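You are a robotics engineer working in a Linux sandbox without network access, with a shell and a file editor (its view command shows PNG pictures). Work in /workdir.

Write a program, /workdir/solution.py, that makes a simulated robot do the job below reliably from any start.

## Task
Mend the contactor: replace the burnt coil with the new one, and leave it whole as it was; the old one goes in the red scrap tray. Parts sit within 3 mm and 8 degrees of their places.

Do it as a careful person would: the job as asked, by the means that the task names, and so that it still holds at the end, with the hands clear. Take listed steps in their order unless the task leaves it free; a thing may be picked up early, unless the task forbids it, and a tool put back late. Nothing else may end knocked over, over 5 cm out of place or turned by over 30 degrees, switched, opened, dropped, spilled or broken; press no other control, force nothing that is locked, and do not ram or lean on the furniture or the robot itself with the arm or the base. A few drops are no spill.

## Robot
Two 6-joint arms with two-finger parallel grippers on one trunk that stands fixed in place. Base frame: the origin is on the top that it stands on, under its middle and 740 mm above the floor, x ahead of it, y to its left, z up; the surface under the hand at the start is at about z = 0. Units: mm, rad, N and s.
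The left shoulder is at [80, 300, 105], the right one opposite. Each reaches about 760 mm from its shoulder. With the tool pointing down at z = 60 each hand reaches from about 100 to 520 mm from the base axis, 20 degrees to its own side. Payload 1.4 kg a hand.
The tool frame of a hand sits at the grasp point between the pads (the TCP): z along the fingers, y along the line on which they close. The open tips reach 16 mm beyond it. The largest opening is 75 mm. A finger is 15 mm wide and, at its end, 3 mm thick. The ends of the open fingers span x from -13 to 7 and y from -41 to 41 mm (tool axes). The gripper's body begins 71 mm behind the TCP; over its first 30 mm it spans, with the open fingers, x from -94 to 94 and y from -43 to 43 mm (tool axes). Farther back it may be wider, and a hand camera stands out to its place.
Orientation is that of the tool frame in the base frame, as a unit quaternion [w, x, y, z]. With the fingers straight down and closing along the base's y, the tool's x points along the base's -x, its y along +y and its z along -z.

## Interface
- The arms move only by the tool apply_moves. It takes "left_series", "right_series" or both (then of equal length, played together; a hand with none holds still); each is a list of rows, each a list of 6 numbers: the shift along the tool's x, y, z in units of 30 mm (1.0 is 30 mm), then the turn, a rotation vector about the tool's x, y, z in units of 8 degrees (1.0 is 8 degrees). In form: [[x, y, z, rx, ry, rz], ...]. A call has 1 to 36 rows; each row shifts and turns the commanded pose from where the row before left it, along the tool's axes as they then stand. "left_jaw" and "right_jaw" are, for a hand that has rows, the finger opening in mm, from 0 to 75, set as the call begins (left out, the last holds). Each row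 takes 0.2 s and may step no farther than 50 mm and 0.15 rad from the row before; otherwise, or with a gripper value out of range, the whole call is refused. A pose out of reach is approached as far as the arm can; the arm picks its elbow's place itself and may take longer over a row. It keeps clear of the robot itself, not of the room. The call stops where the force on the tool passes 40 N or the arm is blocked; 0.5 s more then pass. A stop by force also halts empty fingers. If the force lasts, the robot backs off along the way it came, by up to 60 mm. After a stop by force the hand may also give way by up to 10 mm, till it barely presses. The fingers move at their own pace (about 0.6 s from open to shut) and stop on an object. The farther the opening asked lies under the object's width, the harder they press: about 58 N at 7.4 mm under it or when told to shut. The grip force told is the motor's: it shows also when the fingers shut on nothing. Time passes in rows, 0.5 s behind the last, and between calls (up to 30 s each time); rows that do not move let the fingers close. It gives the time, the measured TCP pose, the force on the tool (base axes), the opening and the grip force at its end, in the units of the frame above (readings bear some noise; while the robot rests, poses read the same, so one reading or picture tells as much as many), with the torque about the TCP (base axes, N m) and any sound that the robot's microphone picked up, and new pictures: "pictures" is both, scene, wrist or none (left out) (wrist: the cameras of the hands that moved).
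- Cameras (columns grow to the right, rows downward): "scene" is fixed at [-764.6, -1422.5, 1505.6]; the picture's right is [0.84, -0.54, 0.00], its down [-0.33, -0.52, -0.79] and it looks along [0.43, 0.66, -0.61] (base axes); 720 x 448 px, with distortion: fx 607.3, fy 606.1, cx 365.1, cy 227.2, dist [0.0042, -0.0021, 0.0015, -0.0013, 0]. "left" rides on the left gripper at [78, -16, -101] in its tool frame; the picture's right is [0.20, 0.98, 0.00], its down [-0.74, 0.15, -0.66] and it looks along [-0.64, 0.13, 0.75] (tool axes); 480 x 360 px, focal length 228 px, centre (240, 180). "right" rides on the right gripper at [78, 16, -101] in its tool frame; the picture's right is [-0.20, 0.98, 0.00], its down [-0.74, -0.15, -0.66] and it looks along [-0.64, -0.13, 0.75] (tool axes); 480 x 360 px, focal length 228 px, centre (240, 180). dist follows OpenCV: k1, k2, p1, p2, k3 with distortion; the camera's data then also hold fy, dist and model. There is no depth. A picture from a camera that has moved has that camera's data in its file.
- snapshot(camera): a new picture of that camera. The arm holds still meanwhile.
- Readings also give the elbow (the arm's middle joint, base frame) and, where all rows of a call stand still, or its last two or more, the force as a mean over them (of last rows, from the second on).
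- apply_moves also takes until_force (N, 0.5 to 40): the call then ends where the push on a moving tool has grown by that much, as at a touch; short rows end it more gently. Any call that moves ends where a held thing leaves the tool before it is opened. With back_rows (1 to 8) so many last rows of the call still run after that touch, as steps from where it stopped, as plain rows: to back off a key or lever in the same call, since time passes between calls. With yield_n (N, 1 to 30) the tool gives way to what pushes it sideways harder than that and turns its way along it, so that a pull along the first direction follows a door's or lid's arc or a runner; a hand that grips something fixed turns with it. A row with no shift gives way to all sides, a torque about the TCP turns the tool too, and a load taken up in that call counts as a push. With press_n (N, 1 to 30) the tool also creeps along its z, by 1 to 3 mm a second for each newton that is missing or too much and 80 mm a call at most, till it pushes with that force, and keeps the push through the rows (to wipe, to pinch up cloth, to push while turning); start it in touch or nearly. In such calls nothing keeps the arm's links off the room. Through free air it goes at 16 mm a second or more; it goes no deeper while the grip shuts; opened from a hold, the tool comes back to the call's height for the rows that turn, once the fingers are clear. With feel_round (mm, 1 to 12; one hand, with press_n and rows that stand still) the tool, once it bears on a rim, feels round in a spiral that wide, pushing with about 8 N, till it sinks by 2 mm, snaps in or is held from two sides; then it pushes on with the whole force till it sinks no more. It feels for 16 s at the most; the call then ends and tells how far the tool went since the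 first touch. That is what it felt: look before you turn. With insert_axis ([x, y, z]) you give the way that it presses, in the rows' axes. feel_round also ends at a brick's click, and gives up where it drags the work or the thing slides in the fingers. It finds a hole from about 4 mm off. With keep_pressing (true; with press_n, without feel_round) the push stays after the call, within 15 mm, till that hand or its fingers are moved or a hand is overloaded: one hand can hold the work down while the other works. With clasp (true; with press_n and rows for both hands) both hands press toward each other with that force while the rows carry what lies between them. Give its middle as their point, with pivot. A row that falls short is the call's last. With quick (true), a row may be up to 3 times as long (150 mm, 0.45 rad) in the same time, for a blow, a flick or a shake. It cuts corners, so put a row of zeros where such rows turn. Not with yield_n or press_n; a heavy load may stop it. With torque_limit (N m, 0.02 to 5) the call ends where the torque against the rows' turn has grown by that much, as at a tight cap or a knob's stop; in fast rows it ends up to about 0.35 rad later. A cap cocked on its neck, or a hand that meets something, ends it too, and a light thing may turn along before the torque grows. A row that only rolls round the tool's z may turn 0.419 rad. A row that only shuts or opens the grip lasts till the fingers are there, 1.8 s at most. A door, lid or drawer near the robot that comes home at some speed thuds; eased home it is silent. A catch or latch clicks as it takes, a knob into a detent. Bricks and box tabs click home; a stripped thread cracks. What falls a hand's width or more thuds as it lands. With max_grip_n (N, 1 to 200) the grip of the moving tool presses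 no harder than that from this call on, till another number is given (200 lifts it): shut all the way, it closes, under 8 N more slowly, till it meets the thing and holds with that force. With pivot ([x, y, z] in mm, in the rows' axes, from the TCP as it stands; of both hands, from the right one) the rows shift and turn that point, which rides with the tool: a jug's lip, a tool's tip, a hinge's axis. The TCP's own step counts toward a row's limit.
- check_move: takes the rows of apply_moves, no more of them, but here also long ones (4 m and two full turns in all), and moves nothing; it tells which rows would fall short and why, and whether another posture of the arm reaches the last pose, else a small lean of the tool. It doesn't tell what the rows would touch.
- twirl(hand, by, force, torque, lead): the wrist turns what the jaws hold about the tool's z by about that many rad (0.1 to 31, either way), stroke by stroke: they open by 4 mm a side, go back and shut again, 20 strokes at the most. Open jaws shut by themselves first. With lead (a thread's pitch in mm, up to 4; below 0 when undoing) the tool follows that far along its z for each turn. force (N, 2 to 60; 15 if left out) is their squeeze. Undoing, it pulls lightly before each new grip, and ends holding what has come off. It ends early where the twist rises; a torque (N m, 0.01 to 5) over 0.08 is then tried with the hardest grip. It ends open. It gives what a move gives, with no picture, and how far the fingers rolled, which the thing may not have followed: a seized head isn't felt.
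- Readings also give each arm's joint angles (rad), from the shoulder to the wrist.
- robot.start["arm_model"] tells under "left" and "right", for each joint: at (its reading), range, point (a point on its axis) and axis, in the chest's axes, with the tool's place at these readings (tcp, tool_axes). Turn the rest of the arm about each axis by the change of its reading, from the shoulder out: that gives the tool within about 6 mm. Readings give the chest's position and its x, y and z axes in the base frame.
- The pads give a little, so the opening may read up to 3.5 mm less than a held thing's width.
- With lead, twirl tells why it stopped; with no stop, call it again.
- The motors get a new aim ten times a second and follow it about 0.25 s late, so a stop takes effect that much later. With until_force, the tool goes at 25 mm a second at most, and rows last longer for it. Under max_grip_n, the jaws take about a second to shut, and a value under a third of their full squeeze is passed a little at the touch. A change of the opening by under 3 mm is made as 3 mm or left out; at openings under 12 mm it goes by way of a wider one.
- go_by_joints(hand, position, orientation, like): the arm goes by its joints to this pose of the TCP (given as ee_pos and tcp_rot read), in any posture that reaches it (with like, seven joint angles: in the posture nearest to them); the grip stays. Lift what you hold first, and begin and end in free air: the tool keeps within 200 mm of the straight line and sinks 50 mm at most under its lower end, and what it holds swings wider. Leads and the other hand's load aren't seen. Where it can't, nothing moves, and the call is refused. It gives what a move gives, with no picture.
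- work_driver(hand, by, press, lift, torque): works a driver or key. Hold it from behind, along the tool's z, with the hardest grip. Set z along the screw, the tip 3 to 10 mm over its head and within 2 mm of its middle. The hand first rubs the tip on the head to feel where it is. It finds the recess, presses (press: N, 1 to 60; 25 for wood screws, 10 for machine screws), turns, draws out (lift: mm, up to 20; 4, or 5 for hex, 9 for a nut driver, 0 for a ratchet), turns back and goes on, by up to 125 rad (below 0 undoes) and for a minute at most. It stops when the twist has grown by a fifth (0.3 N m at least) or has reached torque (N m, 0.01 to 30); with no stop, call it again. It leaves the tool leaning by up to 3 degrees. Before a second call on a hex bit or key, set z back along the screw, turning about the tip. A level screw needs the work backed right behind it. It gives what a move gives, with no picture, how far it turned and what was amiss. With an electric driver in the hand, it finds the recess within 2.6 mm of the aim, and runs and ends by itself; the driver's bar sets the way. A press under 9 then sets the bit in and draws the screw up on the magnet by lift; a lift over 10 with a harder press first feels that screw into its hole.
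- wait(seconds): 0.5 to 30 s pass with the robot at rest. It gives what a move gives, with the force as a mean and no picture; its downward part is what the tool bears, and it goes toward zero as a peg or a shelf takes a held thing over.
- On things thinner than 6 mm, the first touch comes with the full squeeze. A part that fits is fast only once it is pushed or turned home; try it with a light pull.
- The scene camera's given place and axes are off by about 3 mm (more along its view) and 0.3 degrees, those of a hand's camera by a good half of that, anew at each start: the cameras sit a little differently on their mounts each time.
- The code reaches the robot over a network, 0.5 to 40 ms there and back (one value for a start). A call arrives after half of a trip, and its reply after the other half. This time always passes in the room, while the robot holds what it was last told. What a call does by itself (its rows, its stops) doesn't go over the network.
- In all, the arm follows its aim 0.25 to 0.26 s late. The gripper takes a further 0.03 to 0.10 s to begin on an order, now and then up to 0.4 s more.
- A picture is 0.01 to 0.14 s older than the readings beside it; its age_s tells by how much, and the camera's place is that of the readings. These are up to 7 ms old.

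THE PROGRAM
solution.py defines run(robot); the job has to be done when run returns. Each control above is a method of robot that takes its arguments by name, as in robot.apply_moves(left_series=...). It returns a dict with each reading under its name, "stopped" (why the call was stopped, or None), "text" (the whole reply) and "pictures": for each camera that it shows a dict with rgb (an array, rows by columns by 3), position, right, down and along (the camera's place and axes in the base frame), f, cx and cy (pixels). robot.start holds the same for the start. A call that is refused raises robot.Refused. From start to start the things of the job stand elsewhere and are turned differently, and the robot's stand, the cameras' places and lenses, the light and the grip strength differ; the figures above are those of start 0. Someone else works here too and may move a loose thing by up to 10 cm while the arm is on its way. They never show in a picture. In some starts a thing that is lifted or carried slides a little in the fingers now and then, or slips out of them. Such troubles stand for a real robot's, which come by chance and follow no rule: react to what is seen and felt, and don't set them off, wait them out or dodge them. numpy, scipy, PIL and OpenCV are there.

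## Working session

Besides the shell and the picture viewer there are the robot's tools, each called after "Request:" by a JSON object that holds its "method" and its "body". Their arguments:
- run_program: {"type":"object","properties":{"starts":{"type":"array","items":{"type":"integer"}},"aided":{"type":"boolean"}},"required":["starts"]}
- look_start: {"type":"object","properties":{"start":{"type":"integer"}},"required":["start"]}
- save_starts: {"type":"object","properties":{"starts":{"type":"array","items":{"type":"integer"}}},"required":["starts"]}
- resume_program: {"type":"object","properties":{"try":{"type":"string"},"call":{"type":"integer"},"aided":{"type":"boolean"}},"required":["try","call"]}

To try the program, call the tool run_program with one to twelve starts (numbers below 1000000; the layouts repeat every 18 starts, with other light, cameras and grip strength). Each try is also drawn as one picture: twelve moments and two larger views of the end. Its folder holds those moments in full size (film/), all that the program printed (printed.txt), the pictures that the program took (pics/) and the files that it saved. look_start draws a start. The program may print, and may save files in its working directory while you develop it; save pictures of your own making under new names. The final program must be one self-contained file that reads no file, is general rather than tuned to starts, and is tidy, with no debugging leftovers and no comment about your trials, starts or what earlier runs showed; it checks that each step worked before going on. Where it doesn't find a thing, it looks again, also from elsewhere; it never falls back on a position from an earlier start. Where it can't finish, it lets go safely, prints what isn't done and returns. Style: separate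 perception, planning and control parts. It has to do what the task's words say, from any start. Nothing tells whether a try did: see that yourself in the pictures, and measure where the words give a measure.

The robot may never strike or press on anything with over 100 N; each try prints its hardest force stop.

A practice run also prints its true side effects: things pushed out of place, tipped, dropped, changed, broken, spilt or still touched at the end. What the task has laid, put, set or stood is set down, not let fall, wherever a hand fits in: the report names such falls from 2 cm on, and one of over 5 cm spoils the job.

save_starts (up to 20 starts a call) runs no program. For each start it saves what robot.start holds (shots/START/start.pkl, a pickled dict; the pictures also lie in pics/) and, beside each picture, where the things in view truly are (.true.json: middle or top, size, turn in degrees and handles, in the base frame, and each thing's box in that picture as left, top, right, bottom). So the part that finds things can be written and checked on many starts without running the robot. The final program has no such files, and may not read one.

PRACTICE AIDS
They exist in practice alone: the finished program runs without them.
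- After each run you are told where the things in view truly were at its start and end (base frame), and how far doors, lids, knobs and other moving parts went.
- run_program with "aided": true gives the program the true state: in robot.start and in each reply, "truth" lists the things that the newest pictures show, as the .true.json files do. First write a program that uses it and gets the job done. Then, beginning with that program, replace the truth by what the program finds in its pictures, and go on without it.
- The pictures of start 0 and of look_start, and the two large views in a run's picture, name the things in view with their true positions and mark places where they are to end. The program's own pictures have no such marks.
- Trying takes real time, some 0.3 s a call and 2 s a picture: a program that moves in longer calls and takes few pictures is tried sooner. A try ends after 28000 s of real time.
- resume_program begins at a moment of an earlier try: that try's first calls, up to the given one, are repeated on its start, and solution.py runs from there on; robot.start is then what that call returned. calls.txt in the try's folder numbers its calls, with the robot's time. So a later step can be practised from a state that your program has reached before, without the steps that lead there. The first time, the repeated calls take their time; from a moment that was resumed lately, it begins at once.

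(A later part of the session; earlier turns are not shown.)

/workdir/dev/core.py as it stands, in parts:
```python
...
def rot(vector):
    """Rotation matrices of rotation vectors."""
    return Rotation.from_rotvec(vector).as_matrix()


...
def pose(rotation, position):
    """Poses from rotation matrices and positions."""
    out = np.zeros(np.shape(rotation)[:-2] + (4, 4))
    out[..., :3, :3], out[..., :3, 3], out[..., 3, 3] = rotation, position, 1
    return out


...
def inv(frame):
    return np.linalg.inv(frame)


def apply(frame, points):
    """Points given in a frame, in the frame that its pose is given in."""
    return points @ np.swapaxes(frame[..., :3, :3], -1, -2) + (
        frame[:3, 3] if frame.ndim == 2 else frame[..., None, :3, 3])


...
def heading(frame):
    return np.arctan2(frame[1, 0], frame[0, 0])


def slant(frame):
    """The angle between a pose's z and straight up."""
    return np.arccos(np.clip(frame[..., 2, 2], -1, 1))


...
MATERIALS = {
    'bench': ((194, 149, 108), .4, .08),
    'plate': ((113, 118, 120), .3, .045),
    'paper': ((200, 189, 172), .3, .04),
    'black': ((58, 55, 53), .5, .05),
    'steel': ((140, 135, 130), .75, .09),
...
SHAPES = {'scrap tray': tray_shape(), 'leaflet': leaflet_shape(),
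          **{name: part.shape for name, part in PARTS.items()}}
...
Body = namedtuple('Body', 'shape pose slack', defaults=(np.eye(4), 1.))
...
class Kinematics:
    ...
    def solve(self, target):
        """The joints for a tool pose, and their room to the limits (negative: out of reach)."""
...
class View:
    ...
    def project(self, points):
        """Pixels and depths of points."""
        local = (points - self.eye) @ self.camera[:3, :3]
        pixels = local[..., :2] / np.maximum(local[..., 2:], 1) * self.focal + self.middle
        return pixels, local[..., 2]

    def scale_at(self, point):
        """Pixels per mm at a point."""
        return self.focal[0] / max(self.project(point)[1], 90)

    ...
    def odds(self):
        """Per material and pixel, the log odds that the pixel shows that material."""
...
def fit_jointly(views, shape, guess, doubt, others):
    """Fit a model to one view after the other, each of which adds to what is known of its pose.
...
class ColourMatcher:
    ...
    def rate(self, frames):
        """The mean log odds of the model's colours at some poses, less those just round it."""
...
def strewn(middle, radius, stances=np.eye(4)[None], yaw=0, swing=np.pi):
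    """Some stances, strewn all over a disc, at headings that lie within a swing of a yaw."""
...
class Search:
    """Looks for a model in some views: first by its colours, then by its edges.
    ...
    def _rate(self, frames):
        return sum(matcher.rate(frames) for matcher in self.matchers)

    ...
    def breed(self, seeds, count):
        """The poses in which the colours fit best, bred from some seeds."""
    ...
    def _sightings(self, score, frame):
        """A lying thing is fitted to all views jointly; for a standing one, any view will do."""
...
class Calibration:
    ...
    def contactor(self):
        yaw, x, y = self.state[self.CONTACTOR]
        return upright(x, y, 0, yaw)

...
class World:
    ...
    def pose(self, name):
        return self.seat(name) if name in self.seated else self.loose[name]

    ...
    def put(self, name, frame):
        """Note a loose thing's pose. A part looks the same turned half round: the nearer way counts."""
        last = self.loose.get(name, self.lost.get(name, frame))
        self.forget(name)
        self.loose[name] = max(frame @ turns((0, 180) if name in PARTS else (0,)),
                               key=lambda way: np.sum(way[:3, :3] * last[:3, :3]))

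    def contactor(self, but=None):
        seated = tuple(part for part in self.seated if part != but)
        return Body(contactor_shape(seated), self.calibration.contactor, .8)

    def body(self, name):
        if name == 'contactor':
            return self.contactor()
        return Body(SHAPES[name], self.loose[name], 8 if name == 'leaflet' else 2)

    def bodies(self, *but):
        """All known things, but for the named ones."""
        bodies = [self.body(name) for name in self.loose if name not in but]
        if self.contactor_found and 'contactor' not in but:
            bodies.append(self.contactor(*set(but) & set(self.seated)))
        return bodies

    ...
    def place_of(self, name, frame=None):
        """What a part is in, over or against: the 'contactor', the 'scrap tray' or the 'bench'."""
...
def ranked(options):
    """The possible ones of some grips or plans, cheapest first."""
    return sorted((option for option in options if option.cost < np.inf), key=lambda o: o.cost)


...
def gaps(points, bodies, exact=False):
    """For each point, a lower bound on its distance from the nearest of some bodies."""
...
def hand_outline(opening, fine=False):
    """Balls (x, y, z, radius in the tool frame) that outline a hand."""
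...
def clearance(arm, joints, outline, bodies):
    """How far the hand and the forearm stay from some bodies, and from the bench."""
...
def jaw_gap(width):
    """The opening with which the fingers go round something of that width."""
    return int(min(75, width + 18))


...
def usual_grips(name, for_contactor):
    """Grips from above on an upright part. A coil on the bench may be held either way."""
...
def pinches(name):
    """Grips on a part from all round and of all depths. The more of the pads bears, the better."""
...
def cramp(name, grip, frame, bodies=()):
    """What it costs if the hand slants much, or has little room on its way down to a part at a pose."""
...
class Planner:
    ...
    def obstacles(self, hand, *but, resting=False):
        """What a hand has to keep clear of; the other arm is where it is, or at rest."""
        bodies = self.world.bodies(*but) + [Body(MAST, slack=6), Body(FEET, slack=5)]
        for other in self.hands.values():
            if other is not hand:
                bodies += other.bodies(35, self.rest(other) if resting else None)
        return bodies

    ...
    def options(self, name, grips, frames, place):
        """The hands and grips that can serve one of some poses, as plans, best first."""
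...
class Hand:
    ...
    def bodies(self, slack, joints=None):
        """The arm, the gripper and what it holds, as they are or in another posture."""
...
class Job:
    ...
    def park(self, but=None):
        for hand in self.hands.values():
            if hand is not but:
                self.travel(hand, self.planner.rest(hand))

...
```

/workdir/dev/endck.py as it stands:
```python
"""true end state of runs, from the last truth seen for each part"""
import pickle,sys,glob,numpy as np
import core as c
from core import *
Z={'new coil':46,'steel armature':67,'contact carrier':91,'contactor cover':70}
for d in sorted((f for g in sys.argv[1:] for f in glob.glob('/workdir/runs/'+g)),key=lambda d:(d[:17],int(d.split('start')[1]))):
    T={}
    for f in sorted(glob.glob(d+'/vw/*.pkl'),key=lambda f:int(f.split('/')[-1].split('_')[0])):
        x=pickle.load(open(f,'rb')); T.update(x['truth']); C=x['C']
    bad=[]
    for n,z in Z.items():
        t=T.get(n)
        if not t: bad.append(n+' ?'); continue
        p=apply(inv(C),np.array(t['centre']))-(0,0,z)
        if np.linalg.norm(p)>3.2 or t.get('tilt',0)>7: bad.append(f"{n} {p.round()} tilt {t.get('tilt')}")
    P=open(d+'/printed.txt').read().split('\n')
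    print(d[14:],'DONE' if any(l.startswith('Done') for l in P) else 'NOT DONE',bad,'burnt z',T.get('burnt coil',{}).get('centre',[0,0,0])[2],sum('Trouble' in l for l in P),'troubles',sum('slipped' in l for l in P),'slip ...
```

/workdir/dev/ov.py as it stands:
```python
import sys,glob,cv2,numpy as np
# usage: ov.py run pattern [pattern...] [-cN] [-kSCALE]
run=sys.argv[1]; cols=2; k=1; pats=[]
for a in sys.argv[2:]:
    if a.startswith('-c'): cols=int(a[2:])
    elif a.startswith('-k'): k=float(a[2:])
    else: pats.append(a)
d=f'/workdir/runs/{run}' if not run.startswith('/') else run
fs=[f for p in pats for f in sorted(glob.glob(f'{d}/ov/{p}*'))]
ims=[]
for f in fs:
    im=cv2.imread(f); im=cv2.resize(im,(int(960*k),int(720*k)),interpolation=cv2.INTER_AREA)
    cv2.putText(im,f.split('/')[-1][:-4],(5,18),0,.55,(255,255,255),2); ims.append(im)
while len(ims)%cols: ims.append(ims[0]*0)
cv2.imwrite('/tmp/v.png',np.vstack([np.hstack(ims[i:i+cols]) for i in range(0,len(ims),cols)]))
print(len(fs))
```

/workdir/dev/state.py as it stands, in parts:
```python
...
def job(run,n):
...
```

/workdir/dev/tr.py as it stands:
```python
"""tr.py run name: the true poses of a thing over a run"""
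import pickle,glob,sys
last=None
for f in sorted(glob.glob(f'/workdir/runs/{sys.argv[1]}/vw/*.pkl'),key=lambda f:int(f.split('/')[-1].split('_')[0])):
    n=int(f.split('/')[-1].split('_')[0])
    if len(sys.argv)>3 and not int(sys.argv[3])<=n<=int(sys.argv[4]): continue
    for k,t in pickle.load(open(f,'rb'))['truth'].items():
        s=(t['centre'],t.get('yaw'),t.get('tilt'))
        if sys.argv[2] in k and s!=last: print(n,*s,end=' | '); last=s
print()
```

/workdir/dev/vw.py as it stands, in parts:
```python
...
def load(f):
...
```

Request:
{"method": "run_program", "body": {"starts": [54,55,58,59,61,62,65,66,68,69,70,71], "aided": true}}

```text
start 54: the program ran to its end; ended at 789 s after 388 calls; force stops 0; side effects: none; picture: runs/027_start54/film.png
truly, at the start (base frame, mm): new coil middle [80.0, 145.0, 15.0], turned 36.0 degrees; contact carrier middle [300.0, 50.0, 91.0], turned -90.0 degrees; contactor cover middle [300.0, 50.0, 70.0], turned -90.0 degrees; red scrap tray top [320.0, -220.0, 3.0], turned -90.0 degrees; red scrap tray middle [320.0, -220.0, 20.0], turned -90.0 degrees; contactor leaflet middle [512.0, -45.0, 133.0], turned -89.0 degrees; parts box middle [620.0, -420.0, 25.0], turned -96.0 degrees
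truly, at the end (base frame, mm): contact carrier middle [299.0, 49.0, 91.0], turned -90.0 degrees; contactor cover middle [300.0, 50.0, 70.0], turned -90.0 degrees; burnt coil middle [321.0, -222.0, 18.0], turned 0.0 degrees; red scrap tray top [320.0, -220.0, 3.0], turned -90.0 degrees; red scrap tray middle [320.0, -220.0, 20.0], turned -90.0 degrees
Trouble: the armature slipped out of the fingers.
Trouble: the place for the armature is not free.
Trouble: the fingers met something on their way round the armature.
Trouble: the contact carrier slipped out of the fingers.
Done: the new coil is in, the contactor is whole, the burnt coil is in the scrap tray.
calls 388 time 789 cpu 279

start 55: the program ran to its end; ended at 718 s after 350 calls; force stops 0; side effects: none; picture: runs/027_start55/film.png
truly, at the start (base frame, mm): new coil middle [299.0, 238.0, 15.0], turned -8.0 degrees; contactor cover middle [300.0, 50.0, 70.0], turned -90.0 degrees; red scrap tray top [320.0, -220.0, 3.0], turned -90.0 degrees; red scrap tray middle [320.0, -220.0, 20.0], turned -90.0 degrees; contactor leaflet middle [544.0, 97.0, 133.0], turned -91.0 degrees; parts box middle [620.0, -420.0, 25.0], turned -96.0 degrees
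truly, at the end (base frame, mm): contact carrier middle [300.0, 51.0, 91.0], turned -90.0 degrees; contactor cover middle [300.0, 50.0, 70.0], turned -90.0 degrees; burnt coil middle [321.0, -219.0, 18.0], turned -1.0 degrees; red scrap tray top [320.0, -220.0, 3.0], turned -90.0 degrees; red scrap tray middle [320.0, -220.0, 20.0], turned -90.0 degrees; parts box middle [620.0, -420.0, 25.0], turned -96.0 degrees
Trouble: the new coil slipped out of the fingers.
Trouble: the new coil slipped out of the fingers.
Done: the new coil is in, the contactor is whole, the burnt coil is in the scrap tray.
calls 350 time 718 cpu 242

start 58: the program ran to its end; ended at 888 s after 429 calls; force stops 0; side effects: none; picture: runs/027_start58/film.png
truly, at the start (base frame, mm): new coil middle [272.0, 71.0, 15.0], turned 152.0 degrees; contactor cover middle [250.0, -100.0, 70.0], turned -90.0 degrees; red scrap tray top [270.0, -370.0, 3.0], turned -90.0 degrees; red scrap tray middle [270.0, -370.0, 20.0], turned -90.0 degrees; contactor leaflet middle [497.0, -126.0, 133.0], turned -89.0 degrees; parts box middle [570.0, -570.0, 25.0], turned -96.0 degrees
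truly, at the end (base frame, mm): contactor cover middle [250.0, -100.0, 70.0], turned -90.0 degrees; burnt coil middle [271.0, -371.0, 18.0], turned 180.0 degrees; red scrap tray top [270.0, -369.0, 3.0], turned -90.0 degrees; red scrap tray middle [270.0, -369.0, 20.0], turned -90.0 degrees; contactor leaflet middle [497.0, -126.0, 133.0], turned -89.0 degrees; parts box middle [570.0, -570.0, 25.0], turned -96.0 degrees; board cover middle [235.0, 820.0, 33.0], turned -90.0 degrees
Trouble: the armature slipped out of the fingers.
Trouble: the fingers met something on their way round the armature.
Done: the new coil is in, the contactor is whole, the burnt coil is in the scrap tray.
calls 429 time 888 cpu 268

start 59: the program ran to its end; ended at 663 s after 312 calls; force stops 0; side effects: none; picture: runs/027_start59/film.png
truly, at the start (base frame, mm): new coil middle [231.0, -16.0, 15.0], turned 168.0 degrees; contact carrier middle [300.0, -150.0, 91.0], turned -90.0 degrees; contactor cover middle [300.0, -150.0, 70.0], turned -90.0 degrees; red scrap tray top [320.0, -420.0, 3.0], turned -90.0 degrees; red scrap tray middle [320.0, -420.0, 20.0], turned -90.0 degrees; contactor leaflet middle [529.0, -67.0, 133.0], turned -84.0 degrees; parts box middle [620.0, -620.0, 25.0], turned -96.0 degrees
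truly, at the end (base frame, mm): new coil middle [300.0, -150.0, 46.0], turned 90.0 degrees; contact carrier middle [300.0, -150.0, 91.0], turned -90.0 degrees; contactor cover middle [300.0, -150.0, 70.0], turned -90.0 degrees; burnt coil middle [289.0, -393.0, 18.0], turned -107.0 degrees; red scrap tray top [320.0, -418.0, 3.0], turned -91.0 degrees; red scrap tray middle [320.0, -418.0, 20.0], turned -91.0 degrees
Trouble: the cover slipped out of the fingers.
Trouble: the scrap tray has been moved.
Trouble: the burnt coil slipped out of the fingers.
Done: the new coil is in, the contactor is whole, the burnt coil is in the scrap tray.
calls 312 time 663 cpu 241

start 61: the program ran to its end; ended at 634 s after 289 calls; force stops 0; side effects: none; picture: runs/027_start61/film.png
truly, at the start (base frame, mm): new coil middle [20.0, 88.0, 15.0], turned -23.0 degrees; contactor cover middle [200.0, -50.0, 70.0], turned -90.0 degrees; red scrap tray top [220.0, -320.0, 3.0], turned -90.0 degrees; red scrap tray middle [220.0, -320.0, 20.0], turned -90.0 degrees; contactor leaflet middle [461.0, -98.0, 133.0], turned -93.0 degrees; parts box middle [520.0, -520.0, 25.0], turned -96.0 degrees; spray bottle middle [730.0, 50.0, 255.0], turned 90.0 degrees; duct cover middle [820.0, 300.0, 123.0], turned 90.0 degrees
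truly, at the end (base frame, mm): new coil middle [199.0, -50.0, 46.0], turned 90.0 degrees; steel armature middle [199.0, -50.0, 67.0], turned -90.0 degrees; contact carrier middle [200.0, -50.0, 91.0], turned -90.0 degrees; contactor cover middle [200.0, -50.0, 70.0], turned -90.0 degrees; burnt coil middle [219.0, -321.0, 18.0], turned 180.0 degrees; red scrap tray top [220.0, -320.0, 3.0], turned -90.0 degrees; red scrap tray middle [220.0, -320.0, 20.0], turned -90.0 degrees; parts box middle [520.0, -520.0, 25.0], turned -96.0 degrees; contactor leaflet middle [461.0, -98.0, 133.0], turned -93.0 degrees
Trouble: the contact carrier slipped out of the fingers.
Trouble: the new coil slipped out of the fingers.
Done: the new coil is in, the contactor is whole, the burnt coil is in the scrap tray.
calls 289 time 634 cpu 217

start 62: the program ran to its end; ended at 687 s after 338 calls; force stops 0; side effects: none; picture: runs/027_start62/film.png
truly, at the start (base frame, mm): new coil middle [114.0, -54.0, 15.0], turned 103.0 degrees; contact carrier middle [247.0, -106.0, 91.0], turned -45.0 degrees; contactor cover middle [247.0, -106.0, 70.0], turned -45.0 degrees; red scrap tray top [453.0, -283.0, 3.0], turned -45.0 degrees; red scrap tray middle [453.0, -283.0, 20.0], turned -45.0 degrees; spray bottle middle [552.0, 339.0, 255.0], turned 135.0 degrees; contactor leaflet middle [467.0, 36.0, 133.0], turned -43.0 degrees; duct cover middle [438.0, 580.0, 123.0], turned 135.0 degrees; parts box middle [806.0, -212.0, 25.0], turned -51.0 degrees
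truly, at the end (base frame, mm): new coil middle [247.0, -106.0, 46.0], turned 135.0 degrees; contact carrier middle [247.0, -106.0, 91.0], turned -45.0 degrees; contactor cover middle [247.0, -106.0, 70.0], turned -45.0 degrees; burnt coil middle [453.0, -285.0, 18.0], turned -135.0 degrees; red scrap tray top [453.0, -283.0, 3.0], turned -45.0 degrees; red scrap tray middle [453.0, -283.0, 20.0], turned -45.0 degrees; spray bottle middle [552.0, 339.0, 255.0], turned 135.0 degrees
Trouble: the armature slipped out of the fingers.
Trouble: the armature slipped out of the fingers.
Done: the new coil is in, the contactor is whole, the burnt coil is in the scrap tray.
calls 338 time 687 cpu 245

start 65: the program ran to its end; ended at 678 s after 317 calls; force stops 0; side effects: none; picture: runs/027_start65/film.png
truly, at the start (base frame, mm): new coil middle [302.0, 33.0, 15.0], turned 118.0 degrees; contact carrier middle [200.0, -200.0, 91.0], turned -90.0 degrees; contactor cover middle [200.0, -200.0, 70.0], turned -90.0 degrees; red scrap tray top [220.0, -470.0, 3.0], turned -90.0 degrees; contactor leaflet middle [455.0, -173.0, 133.0], turned -91.0 degrees; red scrap tray middle [220.0, -470.0, 20.0], turned -90.0 degrees; parts box middle [520.0, -670.0, 25.0], turned -96.0 degrees; duct cover middle [820.0, 150.0, 123.0], turned 90.0 degrees
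truly, at the end (base frame, mm): new coil middle [200.0, -201.0, 46.0], turned 91.0 degrees; contact carrier middle [200.0, -202.0, 91.0], turned -89.0 degrees; contactor cover middle [200.0, -200.0, 70.0], turned -90.0 degrees; burnt coil middle [217.0, -473.0, 18.0], turned -91.0 degrees; red scrap tray top [220.0, -470.0, 3.0], turned -90.0 degrees; red scrap tray middle [220.0, -470.0, 20.0], turned -90.0 degrees; contactor leaflet middle [455.0, -173.0, 133.0], turned -91.0 degrees; parts box middle [520.0, -670.0, 25.0], turned -96.0 degrees
Trouble: the burnt coil slipped out of the fingers.
Trouble: the new coil slipped out of the fingers.
Done: the new coil is in, the contactor is whole, the burnt coil is in the scrap tray.
calls 317 time 678 cpu 247

start 66: the program ran to its end; ended at 1032 s after 451 calls; force stops 0; side effects: none; picture: runs/027_start66/film.png
truly, at the start (base frame, mm): new coil middle [173.0, 59.0, 15.0], turned 49.0 degrees; contact carrier middle [200.0, -100.0, 91.0], turned -90.0 degrees; contactor cover middle [200.0, -100.0, 70.0], turned -90.0 degrees; red scrap tray top [220.0, -370.0, 3.0], turned -90.0 degrees; red scrap tray middle [220.0, -370.0, 20.0], turned -90.0 degrees; contactor leaflet middle [419.0, -66.0, 133.0], turned -98.0 degrees; parts box middle [520.0, -570.0, 25.0], turned -96.0 degrees; duct cover middle [820.0, 250.0, 123.0], turned 90.0 degrees
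truly, at the end (base frame, mm): new coil middle [200.0, -100.0, 46.0], turned 90.0 degrees; steel armature middle [277.0, -251.0, 12.0], turned 177.0 degrees; contact carrier middle [198.0, -220.0, 20.0], turned 0.0 degrees; contactor cover middle [229.0, 201.0, 44.0], turned -30.0 degrees; burnt coil middle [218.0, -370.0, 18.0], turned -179.0 degrees; red scrap tray top [220.0, -370.0, 3.0], turned -90.0 degrees; red scrap tray middle [220.0, -370.0, 20.0], turned -90.0 degrees; parts box middle [524.0, -571.0, 25.0], turned -97.0 degrees; contactor leaflet middle [422.0, -65.0, 133.0], turned -97.0 degrees
Trouble: the armature slipped out of the fingers.
Trouble: no hand can take the armature to the bench.
Trouble: the fingers met something on their way round the armature.
Trouble: the fingers did not close on the armature.
Trouble: the fingers met something on their way round the armature.
Trouble: the fingers met something on their way round the armature.
Trouble: the armature does not show where it should.
Trouble: the fingers met something on their way round the armature.
Trouble: the armature does not show where it should.
Trouble: the fingers met something on their way round the armature.
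Trouble: the fingers met something on their way round the armature.
Trouble: the fingers met something on their way round the armature.
Trouble: the fingers met something on their way round the armature.
Trouble: the fingers met something on their way round the armature.
Not done: armature to the contactor; contact carrier to the contactor; cover to the contactor
calls 451 time 1032 cpu 404

start 68: the program ran to its end; ended at 805 s after 376 calls; force stops 0; side effects: none; picture: runs/027_start68/film.png
truly, at the start (base frame, mm): new coil middle [55.0, -72.0, 15.0], turned 133.0 degrees; contactor cover middle [283.0, -71.0, 70.0], turned -45.0 degrees; red scrap tray top [488.0, -247.0, 3.0], turned -45.0 degrees; red scrap tray middle [488.0, -247.0, 20.0], turned -45.0 degrees; spray bottle middle [587.0, 375.0, 255.0], turned 135.0 degrees; contactor leaflet middle [468.0, 84.0, 133.0], turned -44.0 degrees; spray bottle trigger middle [613.0, 349.0, 345.0], turned to -0.0 degrees (shut 0.0, open 20.0); duct cover middle [474.0, 615.0, 123.0], turned 135.0 degrees; insulated screwdriver middle [799.0, 332.0, 133.0], turned 147.0 degrees
truly, at the end (base frame, mm): new coil middle [283.0, -71.0, 46.0], turned 135.0 degrees; contactor cover middle [283.0, -71.0, 70.0], turned -45.0 degrees; burnt coil middle [487.0, -249.0, 18.0], turned -134.0 degrees; red scrap tray top [488.0, -247.0, 3.0], turned -45.0 degrees; red scrap tray middle [488.0, -247.0, 20.0], turned -45.0 degrees; spray bottle middle [587.0, 375.0, 255.0], turned 135.0 degrees; contactor leaflet middle [468.0, 84.0, 133.0], turned -44.0 degrees; spray bottle trigger middle [613.0, 349.0, 345.0], turned to -0.0 degrees (shut 0.0, open 20.0)
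truly, parts that move: spray bottle trigger turns from 0 (shut) to 20 (open) degrees: -0 at the start, -0 to -0 on the way, -0 at the end
Trouble: the cover slipped out of the fingers.
Trouble: the cover does not show between the fingers.
Trouble: the armature slipped out of the fingers.
Done: the new coil is in, the contactor is whole, the burnt coil is in the scrap tray.
calls 376 time 805 cpu 280

start 69: the program ran to its end; ended at 707 s after 334 calls; force stops 0; side effects: none; picture: runs/027_start69/film.png
truly, at the start (base frame, mm): new coil middle [134.0, -40.0, 15.0], turned 139.0 degrees; contact carrier middle [200.0, -200.0, 91.0], turned -90.0 degrees; contactor cover middle [200.0, -200.0, 70.0], turned -90.0 degrees; red scrap tray top [220.0, -470.0, 3.0], turned -90.0 degrees; contactor leaflet middle [432.0, -140.0, 133.0], turned -94.0 degrees; red scrap tray middle [220.0, -470.0, 20.0], turned -90.0 degrees; parts box middle [520.0, -670.0, 25.0], turned -96.0 degrees; duct cover middle [820.0, 150.0, 123.0], turned 90.0 degrees
truly, at the end (base frame, mm): new coil middle [200.0, -200.0, 46.0], turned -90.0 degrees; contact carrier middle [199.0, -200.0, 91.0], turned -90.0 degrees; contactor cover middle [200.0, -200.0, 70.0], turned -90.0 degrees; burnt coil middle [263.0, -507.0, 22.0], turned 179.0 degrees; red scrap tray top [223.0, -469.0, 3.0], turned -90.0 degrees; red scrap tray middle [223.0, -469.0, 20.0], turned -90.0 degrees; contactor leaflet middle [432.0, -140.0, 133.0], turned -94.0 degrees; parts box middle [520.0, -670.0, 25.0], turned -96.0 degrees
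Trouble: the burnt coil slipped out of the fingers.
Trouble: the new coil slipped out of the fingers.
Done: the new coil is in, the contactor is whole, the burnt coil is in the scrap tray.
calls 334 time 707 cpu 245

start 70: the program ran to its end; ended at 1173 s after 546 calls; force stops 0; side effects: none; picture: runs/027_start70/film.png
truly, at the start (base frame, mm): new coil middle [161.0, 55.0, 15.0], turned -120.0 degrees; contact carrier middle [200.0, -100.0, 91.0], turned -90.0 degrees; contactor cover middle [200.0, -100.0, 70.0], turned -90.0 degrees; red scrap tray top [220.0, -370.0, 3.0], turned -90.0 degrees; red scrap tray middle [220.0, -370.0, 20.0], turned -90.0 degrees; contactor leaflet middle [461.0, -54.0, 133.0], turned -93.0 degrees; parts box middle [520.0, -570.0, 25.0], turned -96.0 degrees
truly, at the end (base frame, mm): new coil middle [200.0, -100.0, 46.0], turned 90.0 degrees; steel armature middle [200.0, -101.0, 67.0], turned -90.0 degrees; contact carrier middle [199.0, -101.0, 91.0], turned -90.0 degrees; contactor cover middle [200.0, -100.0, 70.0], turned -90.0 degrees; burnt coil middle [219.0, -372.0, 18.0], turned -179.0 degrees; red scrap tray top [220.0, -370.0, 3.0], turned -90.0 degrees; red scrap tray middle [220.0, -370.0, 20.0], turned -90.0 degrees; parts box middle [520.0, -570.0, 25.0], turned -96.0 degrees; contactor leaflet middle [442.0, -43.0, 133.0], turned -95.0 degrees
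truly, parts that move: spray bottle trigger turns from 0 (shut) to 20 (open) degrees: -0 at the start, -0 to -0 on the way, -0 at the end
Trouble: the contact carrier slipped out of the fingers.
Trouble: the contact carrier did not come to rest on the bench.
Trouble: the place for the contact carrier is not free.
Trouble: the place for the contact carrier is not free.
Trouble: the place for the contact carrier is not free.
Trouble: the contact carrier did not come to rest on the bench.
Trouble: the cover slipped out of the fingers.
Done: the new coil is in, the contactor is whole, the burnt coil is in the scrap tray.
calls 546 time 1173 cpu 402

start 71: the program ran to its end; ended at 647 s after 311 calls; force stops 0; side effects: none; picture: runs/027_start71/film.png
truly, at the start (base frame, mm): new coil middle [109.0, 67.0, 15.0], turned 179.0 degrees; contact carrier middle [212.0, -71.0, 91.0], turned -45.0 degrees; contactor cover middle [212.0, -71.0, 70.0], turned -45.0 degrees; red scrap tray top [417.0, -247.0, 3.0], turned -45.0 degrees; red scrap tray middle [417.0, -247.0, 20.0], turned -45.0 degrees; spray bottle middle [516.0, 375.0, 255.0], turned 135.0 degrees; contactor leaflet middle [448.0, 49.0, 133.0], turned -46.0 degrees; spray bottle trigger middle [542.0, 349.0, 345.0], turned to -0.0 degrees (shut 0.0, open 20.0); duct cover middle [403.0, 615.0, 123.0], turned 135.0 degrees; parts box middle [771.0, -177.0, 25.0], turned -51.0 degrees
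truly, at the end (base frame, mm): new coil middle [213.0, -71.0, 46.0], turned 135.0 degrees; steel armature middle [213.0, -70.0, 67.0], turned -45.0 degrees; contact carrier middle [213.0, -70.0, 91.0], turned -45.0 degrees; contactor cover middle [212.0, -71.0, 70.0], turned -45.0 degrees; burnt coil middle [418.0, -249.0, 18.0], turned -135.0 degrees; red scrap tray top [417.0, -247.0, 3.0], turned -45.0 degrees; red scrap tray middle [417.0, -247.0, 20.0], turned -45.0 degrees; spray bottle middle [516.0, 375.0, 255.0], turned 135.0 degrees; spray bottle trigger middle [542.0, 349.0, 345.0], turned to -0.0 degrees (shut 0.0, open 20.0)
truly, parts that move: spray bottle trigger turns from 0 (shut) to 20 (open) degrees: -0 at the start, -0 to -0 on the way, -0 at the end
Trouble: the new coil slipped out of the fingers.
Trouble: the new coil slipped out of the fingers.
Done: the new coil is in, the contactor is whole, the burnt coil is in the scrap tray.
calls 311 time 647 cpu 226
```

```bash
cd /workdir/dev; export OMP_NUM_THREADS=1 OPENBLAS_NUM_THREADS=1; python endck.py '027*'; grep -n "INJECT\|TROUBLE\|locate armature\|plan cost\|transfers\|refine" ../runs/027_start66/log.txt | sed -n '/INJECT/,$p' | cut -d: -f2- | sed 's/  */ /g' | cut -c1-200 | head -70; python tr.py 027_start66 armature; python tr.py 027_start66 'contact carrier'
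```

```text
027_start54 DONE [] burnt z 18.0 4 troubles 2 slips
027_start55 DONE [] burnt z 18.0 2 troubles 2 slips
027_start58 DONE [] burnt z 18.0 2 troubles 1 slips
027_start59 DONE [] burnt z 18.0 3 troubles 2 slips
027_start61 DONE [] burnt z 18.0 2 troubles 2 slips
027_start62 DONE [] burnt z 18.0 2 troubles 2 slips
027_start65 DONE [] burnt z 18.0 2 troubles 2 slips
027_start66 NOT DONE ['steel armature [  77. -151.  -55.] tilt 180', 'contact carrier [  -2. -120.  -71.] tilt 0', 'contactor cover [ 29. 301. -26.] tilt 0'] burnt z 18.0 14 troubles 1 slips
027_start68 DONE [] burnt z 18.0 3 troubles 2 slips
027_start69 DONE [] burnt z 22.0 2 troubles 2 slips
027_start70 DONE [] burnt z 18.0 7 troubles 2 slips
027_start71 DONE [] burnt z 18.0 2 troubles 2 slips
[ 84 t 191.5] INJECT drop armature [ 231.47 -133.14 109.11] yaw 38.9 tilt 23.1
[ 86 t 194.5] TROUBLE Trouble('the armature slipped out of the fingers')
[ 96 t 209.8] locate armature fallen r228 merit 2.7 score 0.40 q 0.46 n 146 [ 119.43 -120.47 8.46] yaw -90.0 tilt 8.6 up [-0.03 -0.15 0.99] ERR [-156.7 129.2 7.6] yaw 2.6 7.3s
[104 t 242.2] locate armature fallen r228 merit 2.6 score 0.32 q 0.44 n 201 [116.71 -71.75 9.32] yaw -90.8 tilt 84.4 up [-0.02 -0.99 0.1 ] ERR [-151.8 178.1 -1.6] yaw 1.9 6.7s
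[112 t 271.7] locate armature fallen r228 merit 4.0 score 1.02 q 0.59 n 148 [ 282.13 -248. 22.08] yaw -91.6 tilt 0.1 up [-0. -0. -1.] ERR [ 2.1 -0.1 -1.2] yaw 0.8 6.2s
[112 t 271.7] transfers ['armature', 'bench'] 0 plans 2.4s
[112 t 271.7] TROUBLE Trouble('no hand can take the armature to the bench')
[121 t 296.4] locate armature fallen r228 merit 3.0 score 1.07 q 0.37 n 211 [ 278.14 -250.64 22.09] yaw 90.7 tilt 0.1 up [ 0. 0. -1.] ERR [-1.7 -2.7 -1.2] yaw 3.2 6.2s
[130 t 334.9] locate armature fallen r228 merit 3.2 score 0.86 q 0.47 n 150 [ 280.89 -247.8 22.65] yaw 89.4 tilt 0.1 up [-0. -0. -1.] ERR [ 0.7 0.2 -0.6] yaw 1.9 7.2s
[138 t 369.1] locate armature fallen r228 merit 2.5 score 0.44 q 0.68 n 31 [ 128.34 -109.28 12.1 ] yaw -89.9 tilt 29.5 up [0.06 0.49 0.87] ERR [-156.2 140.7 9.9] yaw 2.5 5.8s
[146 t 395.4] locate armature fallen r228 merit 4.8 score 2.36 q 0.50 n 131 [ 495.67 -539.05 23.16] yaw -95.9 tilt 0.0 up [-0. 0. -1.] ERR [ 212.8 -293.1 -0.1] yaw -3.4 5.7s
[146 t 395.4] transfers ['armature', 'bench'] 4 plans 0.7s
[146 t 395.4] plan cost 76.8 right w20 grip-tilt 162 bench target [ 381.76 -367.62 22.5 ] yaw -0.0 tilt 0.0
[146 t 395.4] plan cost 77.0 right w20 grip-tilt 180 bench target [ 381.76 -367.62 22.5 ] yaw 150.0 tilt 0.0
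[150 t 421.2] locate armature fallen r30 merit 4.1 score 2.55 q 0.30 n 280 [ 496.71 -537.89 21.59] yaw -96.8 tilt 0.2 up [-0. 0. -1.] ERR [ 213.8 -292. -1.7] yaw -4.3 3.1s
[150 t 421.2] transfers ['armature', 'bench'] 2 plans 0.0s
[150 t 421.2] plan cost 16.1 right w20 grip-tilt 35 bench target [ 381.76 -367.62 0. ] yaw -120.0 tilt 0.0
[150 t 421.2] plan cost 16.6 right w20 grip-tilt 25 bench target [ 381.76 -367.62 0. ] yaw 180.0 tilt 0.0
[153 t 427.3] locate armature fallen r30 merit 4.1 score 2.49 q 0.30 n 233 [ 497.79 -541.66 2.35] yaw 83.1 tilt 0.2 up [-0. -0. 1.] ERR [ 214.8 -295.7 1.6] yaw -4.4 3.5s
[153 t 427.3] locate armature fallen r30 merit 3.2 score 1.63 q 0.33 n 129 [ 500.17 -536.28 -0.13] yaw 84.3 tilt 8.5 up [ 0.14 -0.03 0.99] ERR [ 216.8 -292. -1. ] yaw -3.2 2.0s
[153 t 427.3] transfers ['armature', 'bench'] 4 plans 0.6s
[153 t 427.3] plan cost 21.0 right w20 grip-tilt 25 bench target [ 381.76 -367.62 0. ] yaw 180.0 tilt 0.0
[153 t 427.3] plan cost 21.3 right w20 grip-tilt 35 bench target [ 381.76 -367.62 0. ] yaw -120.0 tilt 0.0
[156 t 436.5] locate armature fallen r30 merit 4.1 score 3.08 q 0.30 n 239 [ 496.89 -539.09 -0.78] yaw 81.9 tilt 8.2 up [ 0.14 -0.01 0.99] ERR [ 213.7 -294.8 -1.6] yaw -5.7 3.3s
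[160 t 444.7] TROUBLE Trouble('the fingers met something on their way round the armature')
[169 t 457.2] locate armature fallen r228 merit 4.5 score 4.55 q 0.36 n 256 [ 521.15 -535.62 8.11] yaw 174.4 tilt 82.8 up [-0.01 0.99 0.12] ERR [ 239.5 -278.8 -2.5] yaw -3.1 5.3s
[169 t 457.2] transfers ['armature', 'bench'] 4 plans 0.4s
[169 t 457.2] plan cost 30.8 right w58 grip-tilt 48 bench target [ 381.76 -370.82 2.8 ] yaw -0.0 tilt 16.5
[169 t 457.2] plan cost 32.1 right w58 grip-tilt 48 bench target [ 380.16 -370.39 2.8 ] yaw -30.0 tilt 16.5
[173 t 468.7] locate armature fallen r30 merit 4.8 score 3.92 q 0.41 n 439 [ 526.55 -520. 19.05] yaw -4.2 tilt 77.6 up [ 0.02 -0.98 0.21] ERR [ 244.7 -263.4 9.5] yaw -1.8 4.7s
[173 t 468.7] transfers ['armature', 'bench'] 4 plans 0.5s
[173 t 468.7] plan cost 30.1 right w58 grip-tilt 30 bench target [ 381.76 -367.63 0. ] yaw 0.0 tilt 0.0
[173 t 468.7] plan cost 30.3 right w58 grip-tilt 36 bench target [ 381.76 -367.63 0. ] yaw 0.0 tilt 0.0
[176 t 476.7] locate armature fallen r30 merit 4.7 score 3.53 q 0.40 n 461 [ 526.59 -517.61 15.05] yaw -1.1 tilt 75.5 up [ 0.04 -0.97 0.25] ERR [ 244.1 -261.1 5.9] yaw 1.4 4.8s
[180 t 485.5] refine armature q 0.45 n 138 rel [ 2.45 -0.08 6.74] [-0. -0.11 0.16] ERR [ 246.6 -254.7 7.7] yaw 1.5
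[184 t 491.3] refine armature q 0.54 n 143 rel [2.28 3.49 8.32] [-0.08 0.9 0.9 ] ERR [ 249.4 -245.8 6.5] yaw 0.9
[186 t 494.9] TROUBLE Trouble('the fingers did not close on the armature')
[196 t 510.0] locate armature fallen r228 merit 4.5 score 4.96 q 0.38 n 242 [ 527.17 -520.29 2.94] yaw 175.2 tilt 4.2 up [-0.01 -0.07 1. ] ERR [ 244.2 -275.5 2.2] yaw -2.3 4.1s
[196 t 510.0] transfers ['burnt coil', 'scrap tray'] 9 plans 0.8s
[196 t 510.0] plan cost 5.8 right w46 grip-tilt 5 scrap tray target [ 224.94 -367.22 1.32] yaw -89.3 tilt 0.0
[196 t 510.0] plan cost 6.1 right w46 grip-tilt 0 scrap tray target [ 224.94 -367.22 1.32] yaw -89.3 tilt 0.0
[225 t 575.4] transfers ['new coil', 'contactor'] 23 plans 0.2s
[225 t 575.4] plan cost 4.6 left w46 grip-tilt 15 contactor target [201.58 -97.73 31. ] yaw 0.5 tilt 0.0
[225 t 575.4] plan cost 4.8 right w46 grip-tilt 25 contactor target [201.58 -97.73 31. ] yaw -179.5 tilt 0.0
[236 t 599.2] refine new coil q 0.60 n 334 rel [-0.66 0.1 -0.03] [-0.13 0. -0.28] ERR [-1. 2.5 0.7] yaw -0.3
[253 t 628.6] transfers ['armature', 'contactor'] 5 plans 0.1s
[253 t 628.6] plan cost 4.4 right w20 grip-tilt 25 contactor target [201.63 -97.76 55.5 ] yaw 0.5 tilt 0.0
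[253 t 628.6] plan cost 5.0 right w20 grip-tilt 20 contactor target [201.63 -97.76 55.5 ] yaw 0.5 tilt 0.0
[258 t 643.0] locate armature fallen r30 merit 4.6 score 4.64 q 0.38 n 318 [ 537.87 -525.51 -1.66] yaw 174.2 tilt 0.2 up [ 0. -0. 1.] ERR [ 255.5 -279.7 -2.4] yaw -3.3 4.3s
[262 t 652.7] TROUBLE Trouble('the fingers met something on their way round the armature')
[272 t 665.2] locate armature fallen r228 merit 4.4 score 4.64 q 0.35 n 261 [ 515.66 -521.13 28.13] yaw 175.1 tilt 0.5 up [-0.01 0. -1. ] ERR [ 233.4 -275.1 4.9] yaw -2.4 4.0s
[272 t 665.2] transfers ['new coil', 'bench'] 8 plans 0.2s
[272 t 665.2] plan cost 4.6 left w46 grip-tilt 15 bench target [201.63 52.24 0. ] yaw -30.0 tilt 0.0
[272 t 665.2] plan cost 5.1 right w46 grip-tilt 15 bench target [201.63 52.24 0. ] yaw 150.0 tilt 0.0
[277 t 679.4] transfers ['armature', 'contactor'] 3 plans 0.1s
[277 t 679.4] plan cost 17.8 right w20 grip-tilt 20 bench target [201.62 52.24 0. ] yaw 150.0 tilt 0.0
[277 t 679.4] plan cost 20.8 right w20 grip-tilt 35 bench target [171.62 52.24 0. ] yaw -30.0 tilt 0.0
[281 t 691.6] locate armature fallen r30 merit 4.3 score 3.30 q 0.33 n 319 [ 517.84 -523.79 5.83] yaw 174.1 tilt 3.7 up [-0.04 -0.05 1. ] ERR [ 234.9 -278.3 5.1] yaw -3.4 3.0s
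[285 t 699.8] TROUBLE Trouble('the fingers met something on their way round the armature')
[295 t 710.9] locate armature fallen r228 merit 4.2 score 4.65 q 0.33 n 213 [ 522.24 -537.7 7.94] yaw 173.5 tilt 89.5 up [ 0. 1. -0.01] ERR [ 241.1 -280.6 -4.2] yaw -4.0 2.6s
[295 t 710.9] transfers ['armature', 'bench'] 4 plans 0.2s
[295 t 710.9] plan cost 26.1 right w58 grip-tilt 54 bench target [227.9 50.09 3.77] yaw 120.0 tilt 22.5
[295 t 710.9] plan cost 28.0 right w58 grip-tilt 54 bench target [227.32 52.24 3.77] yaw 90.0 tilt 22.5
[299 t 721.7] locate armature fallen r30 merit 4.0 score 4.57 q 0.28 n 312 [ 517.49 -539.36 7.62] yaw 179.3 tilt 88.2 up [0.05 1. 0.03] ERR [ 235.2 -282.1 -4. ] yaw 1.8 2.8s
[299 t 721.7] locate armature fallen r30 merit 3.1 score 1.88 q 0.28 n 91 [ 517.52 -537.66 7.11] yaw 173.8 tilt 89.7 up [ 0.01 1. -0. ] ERR [ 236.3 -280.5 -4.9] yaw -3.7 1.3s
[299 t 721.7] TROUBLE Trouble('the armature does not show where it should')
[309 t 740.3] locate armature fallen r228 merit 5.1 score 4.58 q 0.49 n 268 [ 491.32 -550.23 26.83] yaw -96.5 tilt 1.2 up [ 0. -0.02 -1. ] ERR [ 208.9 -304.1 3.6] yaw -4.0 2.9s
[309 t 740.3] transfers ['new coil', 'bench'] 8 plans 0.2s
[309 t 740.3] plan cost 5.0 left w46 grip-tilt 15 bench target [201.62 52.24 0. ] yaw -30.0 tilt 0.0
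[309 t 740.3] plan cost 5.5 right w46 grip-tilt 20 bench target [201.62 52.24 0. ] yaw 0.0 tilt 0.0
49 [200.0, -100.0, 67.0] -90.0 0 | 83 [199.0, -100.0, 94.0] -90.0 1 | 92 [277.0, -251.0, 12.0] 177.0 180 | 
0 [200.0, -100.0, 91.0] -90.0 0 | 60 [199.0, -101.0, 120.0] -90.0 0 | 62 [198.0, -219.0, 51.0] 0.0 1 | 70 [198.0, -220.0, 20.0] 0.0 0 | 
```

```bash
cd /workdir/dev; export OMP_NUM_THREADS=1 OPENBLAS_NUM_THREADS=1; ls ../runs/027_start66/ov | grep "^\(09\|10\|11\)" | tr '\n' ' '; python ov.py 027_start66 092_view 095_view 100_view 103_view 108_view 112_loc_arm -c3 -k.66; cat state.py
```

```text
092_view_right.jpg 095_view_right.jpg 096_loc_armature_228.jpg 096_loc_contact_carrier_129.jpg 096_loc_contact_carrier_40.jpg 096_loc_new_coil_129.jpg 096_loc_new_coil_40.jpg 096_view_scene.jpg 099_view_right.jpg 103_view_left.jpg 104_loc_armature_228.jpg 104_loc_contact_carrier_129.jpg 104_loc_contact_carrier_40.jpg 104_loc_new_coil_129.jpg 104_loc_new_coil_40.jpg 104_view_scene.jpg 107_view_left.jpg 111_view_right.jpg 112_loc_armature_228.jpg 112_loc_contact_carrier_129.jpg 112_loc_contact_carrier_40.jpg 112_view_scene.jpg 117_view_right.jpg 4
"""offline job states"""
import sys,pickle,glob,types; sys.path.insert(0,'/workdir/dev')
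import numpy as np, core as c
np.set_printoptions(precision=1,suppress=True,linewidth=200)
def job(run,n):
    run=glob.glob('/workdir/runs/'+run)[0]
    world,hands=pickle.load(open(f'{run}/st/{n}.pkl','rb'))
    for k,val in vars(c.World()).items():
        if not hasattr(world,k): setattr(world,k,val)
    j=c.Job.__new__(c.Job); j.robot,j.world,j.hands=None,world,{}
    for k,d in hands.items():
        h=c.Hand.__new__(c.Hand); h.gripped_at=d['load_pose']; vars(h).update(d); j.hands[k]=h
    j.eyes=c.Eyes(None,world,j.hands); j.planner=c.Planner(world,j.hands)
    return j
def park(j):
    for h in j.hands.values(): h.reading=j.planner.rest(h)-h.calibration.joint_errors(h.side)
def desc(T): return f'{T[:3,3]} up {T[2,:3]} yaw {np.degrees(c.heading(T)):.0f}'
```

View /tmp/v.png

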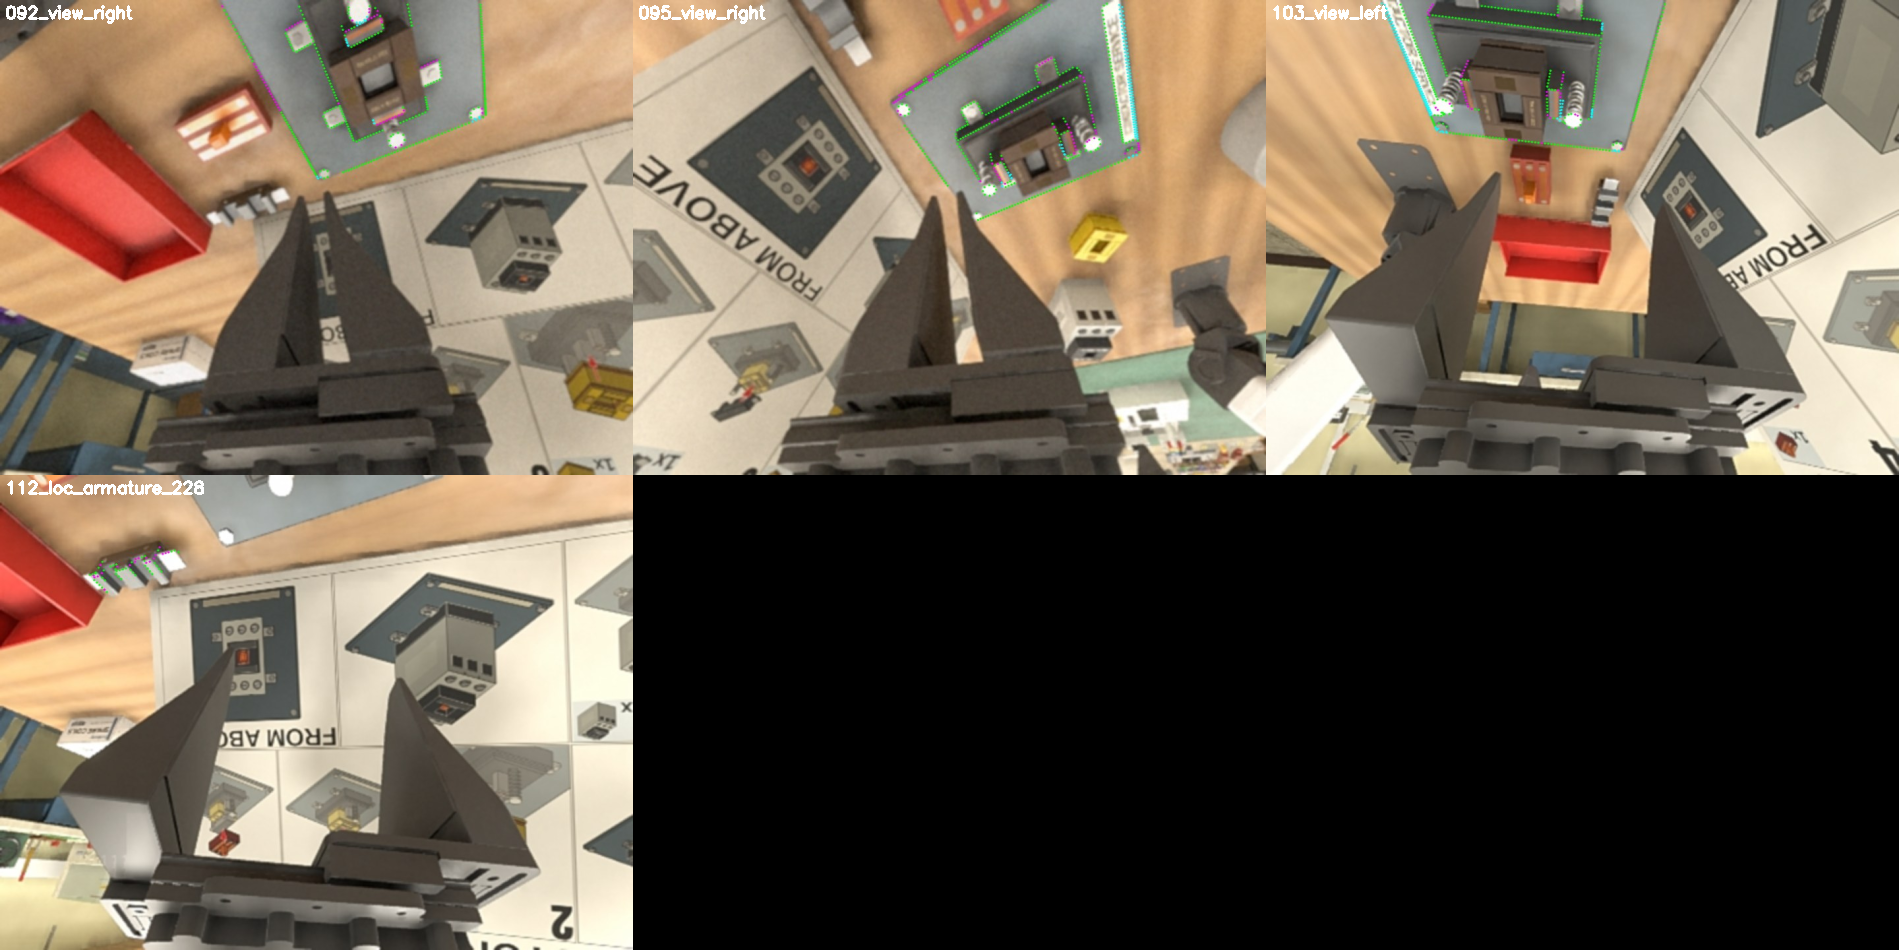

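```bash
cd /workdir/dev; export OMP_NUM_THREADS=1 OPENBLAS_NUM_THREADS=1; cat > t3.py <<'EOF'
import state,vw,glob,pickle
from state import *
from core import *
R='/workdir/runs/027_start66/vw/'
name='armature'; sh=SHAPES[name]
T0=pose(rot([0,0,np.radians(-92.5)])@rot([np.pi,0,0]),(277,-251,23))
ims=[]
for fs in (['096_scene','095_right','092_right'],['104_scene','103_left','099_right'],['112_scene','111_right','107_left']):
    V=[vw.load(R+f+'.pkl') for f in fs]; w=V[0][1]; views=[v[0] for v in V]; C=pickle.load(open(R+fs[0]+'.pkl','rb'))['C']
    T=w.calibration.contactor@inv(C)@T0
    ground=[b._replace(slack=0) for b in w.bodies(name,'leaflet')]; S=Search(views,sh,[w.body('leaflet')],ground)
    print(fs,[m.rate(T[None]).round(2) for m in S.matchers],[(round(s.merit,1),round(s.match.quality,2)) for s in S._sightings(S._rate(T[None])[0],T)],[ (round(m.quality,2),round(m.support)) for m in (fit_jointly([v],sh,T,S.ON_THE_BENCH,S.bodies) for v in views)],[v.anchored for v in views])
    stances=[s for s in sh.stances if s[2,:2].sum()>=0]
    B=S.breed(strewn(w.lost[name][:3,3],220,np.array(stances)),14); print([(apply(b,sh.centre)[:2].round().tolist(),round(float(r),1)) for b,r in zip(B,S._rate(B))])
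    for v in views:
        px=v.project(apply(T,sh.centre))[0]; r=int(70*v.scale_at(T[:3,3]))
        k=list(MATERIALS).index('steel'); o=np.repeat(((v.odds[k]+1)*70).clip(0,255)[...,None],3,2).astype(np.float32)
        col=[cv2.resize(cv2.getRectSubPix(i,(2*r,2*r),tuple(map(float,px))),(200,200)) for i in (v.image[:,:,::-1].copy(),o)]
        for q in v.project(apply(T,sh.corners))[0]: cv2.circle(col[1],tuple(((q-px)*100/r+100).astype(int).tolist()),1,(255,0,255),-1)
        ims.append(np.vstack(col))
cv2.imwrite('/tmp/v.png',np.hstack(ims))
j=job('027_start66',112); w=j.world; w.put(name,T); P=j.planner; park(j); frame=w.pose(name)
near=[b for b in w.bodies(name) if gaps([frame[:3,3]],[b])[0]<160]+[Body(sh,frame)]
grips=ranked(g._replace(cost=g.cost+cramp(name,g,frame,near)) for g in usual_grips(name,True)+pinches(name))
print(len(grips),w.place_of(name),{(g.width,round(np.degrees(np.pi-slant(frame@g.pose))),round(np.degrees(heading(frame@g.pose)))) for g in grips})
pk=P.options(name,grips,frame[None],w.place_of(name)); print(len(pk))
for g in grips[:400:12]:
    t=frame@g.pose; h=j.hands['right']; q,room=h.arm.solve(t); print(g.width,round(np.degrees(np.pi-slant(t))),round(np.degrees(heading(t))),np.degrees(q),round(float(room),2),[round(float(clearance(h.arm,q,hand_outline(jaw_gap(g.width)),[b])[0])) for b in P.obstacles(h,name,resting=True)])
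print(list(w.loose),np.degrees(h.arm.limits).T)
EOF
python t3.py
```

```text
['096_scene', '095_right', '092_right'] [array([0.1], dtype=float32), array([-0.], dtype=float32), array([0.3], dtype=float32)] [(np.float64(2.5), np.float64(0.45))] [(np.float64(0.7), 16), (np.float64(0.48), 42), (np.float64(0.44), 40)] [True, True, True]
[([112.0, 34.0], 1.3), ([110.0, 39.0], 1.2), ([113.0, 38.0], 1.2), ([114.0, 33.0], 1.1), ([112.0, 31.0], 1.1), ([112.0, 31.0], 0.8), ([116.0, 31.0], 0.8), ([279.0, -250.0], 0.4), ([123.0, -122.0], 0.4), ([281.0, -259.0], 0.4), ([260.0, -68.0], 0.4), ([295.0, -259.0], 0.4), ([121.0, -97.0], 0.3), ([294.0, -264.0], 0.4)]
['104_scene', '103_left', '099_right'] [array([-0.1], dtype=float32), array([0.2], dtype=float32), array([0.2], dtype=float32)] [(np.float64(2.4), np.float64(0.47))] [(np.float64(0.0), 0), (np.float64(0.59), 22), (np.float64(0.4), 70)] [True, True, True]
[([310.0, -272.0], 0.4), ([280.0, -250.0], 0.4), ([125.0, -67.0], 0.3), ([306.0, -271.0], 0.4), ([85.0, -231.0], 0.3), ([297.0, -258.0], 0.3), ([86.0, -237.0], 0.3), ([297.0, -255.0], 0.3), ([34.0, -45.0], 0.2), ([298.0, -254.0], 0.3), ([123.0, -85.0], 0.2), ([61.0, -213.0], 0.2), ([292.0, -78.0], 0.1), ([308.0, -279.0], 0.3)]
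['112_scene', '111_right', '107_left'] [array([0.4], dtype=float32), array([0.3], dtype=float32), array([0.3], dtype=float32)] [(np.float64(3.8), np.float64(0.58))] [(np.float64(0.66), 19), (np.float64(0.57), 61), (np.float64(0.59), 66)] [True, True, True]
[([107.0, 34.0], 2.1), ([108.0, 30.0], 1.9), ([108.0, 27.0], 1.8), ([114.0, 36.0], 1.8), ([113.0, 46.0], 1.7), ([111.0, 30.0], 1.6), ([108.0, 34.0], 1.6), ([103.0, 33.0], 1.5), ([102.0, 39.0], 1.3), ([100.0, 35.0], 1.3), ([296.0, -259.0], 0.9), ([281.0, -257.0], 0.9), ([280.0, -259.0], 0.9), ([95.0, 18.0], 1.2)]
0 bench set()
0[ WARN:0@11.620] global loadsave.cpp:1063 imwrite_ Unsupported depth image for selected encoder is fallbacked to CV_8U.
Traceback (most recent call last):
  File "/workdir/dev/t3.py", line 29, in <module>
    print(list(w.loose),np.degrees(h.arm.limits).T)
                                   ^
NameError: name 'h' is not defined. Did you mean: 'sh'?
```

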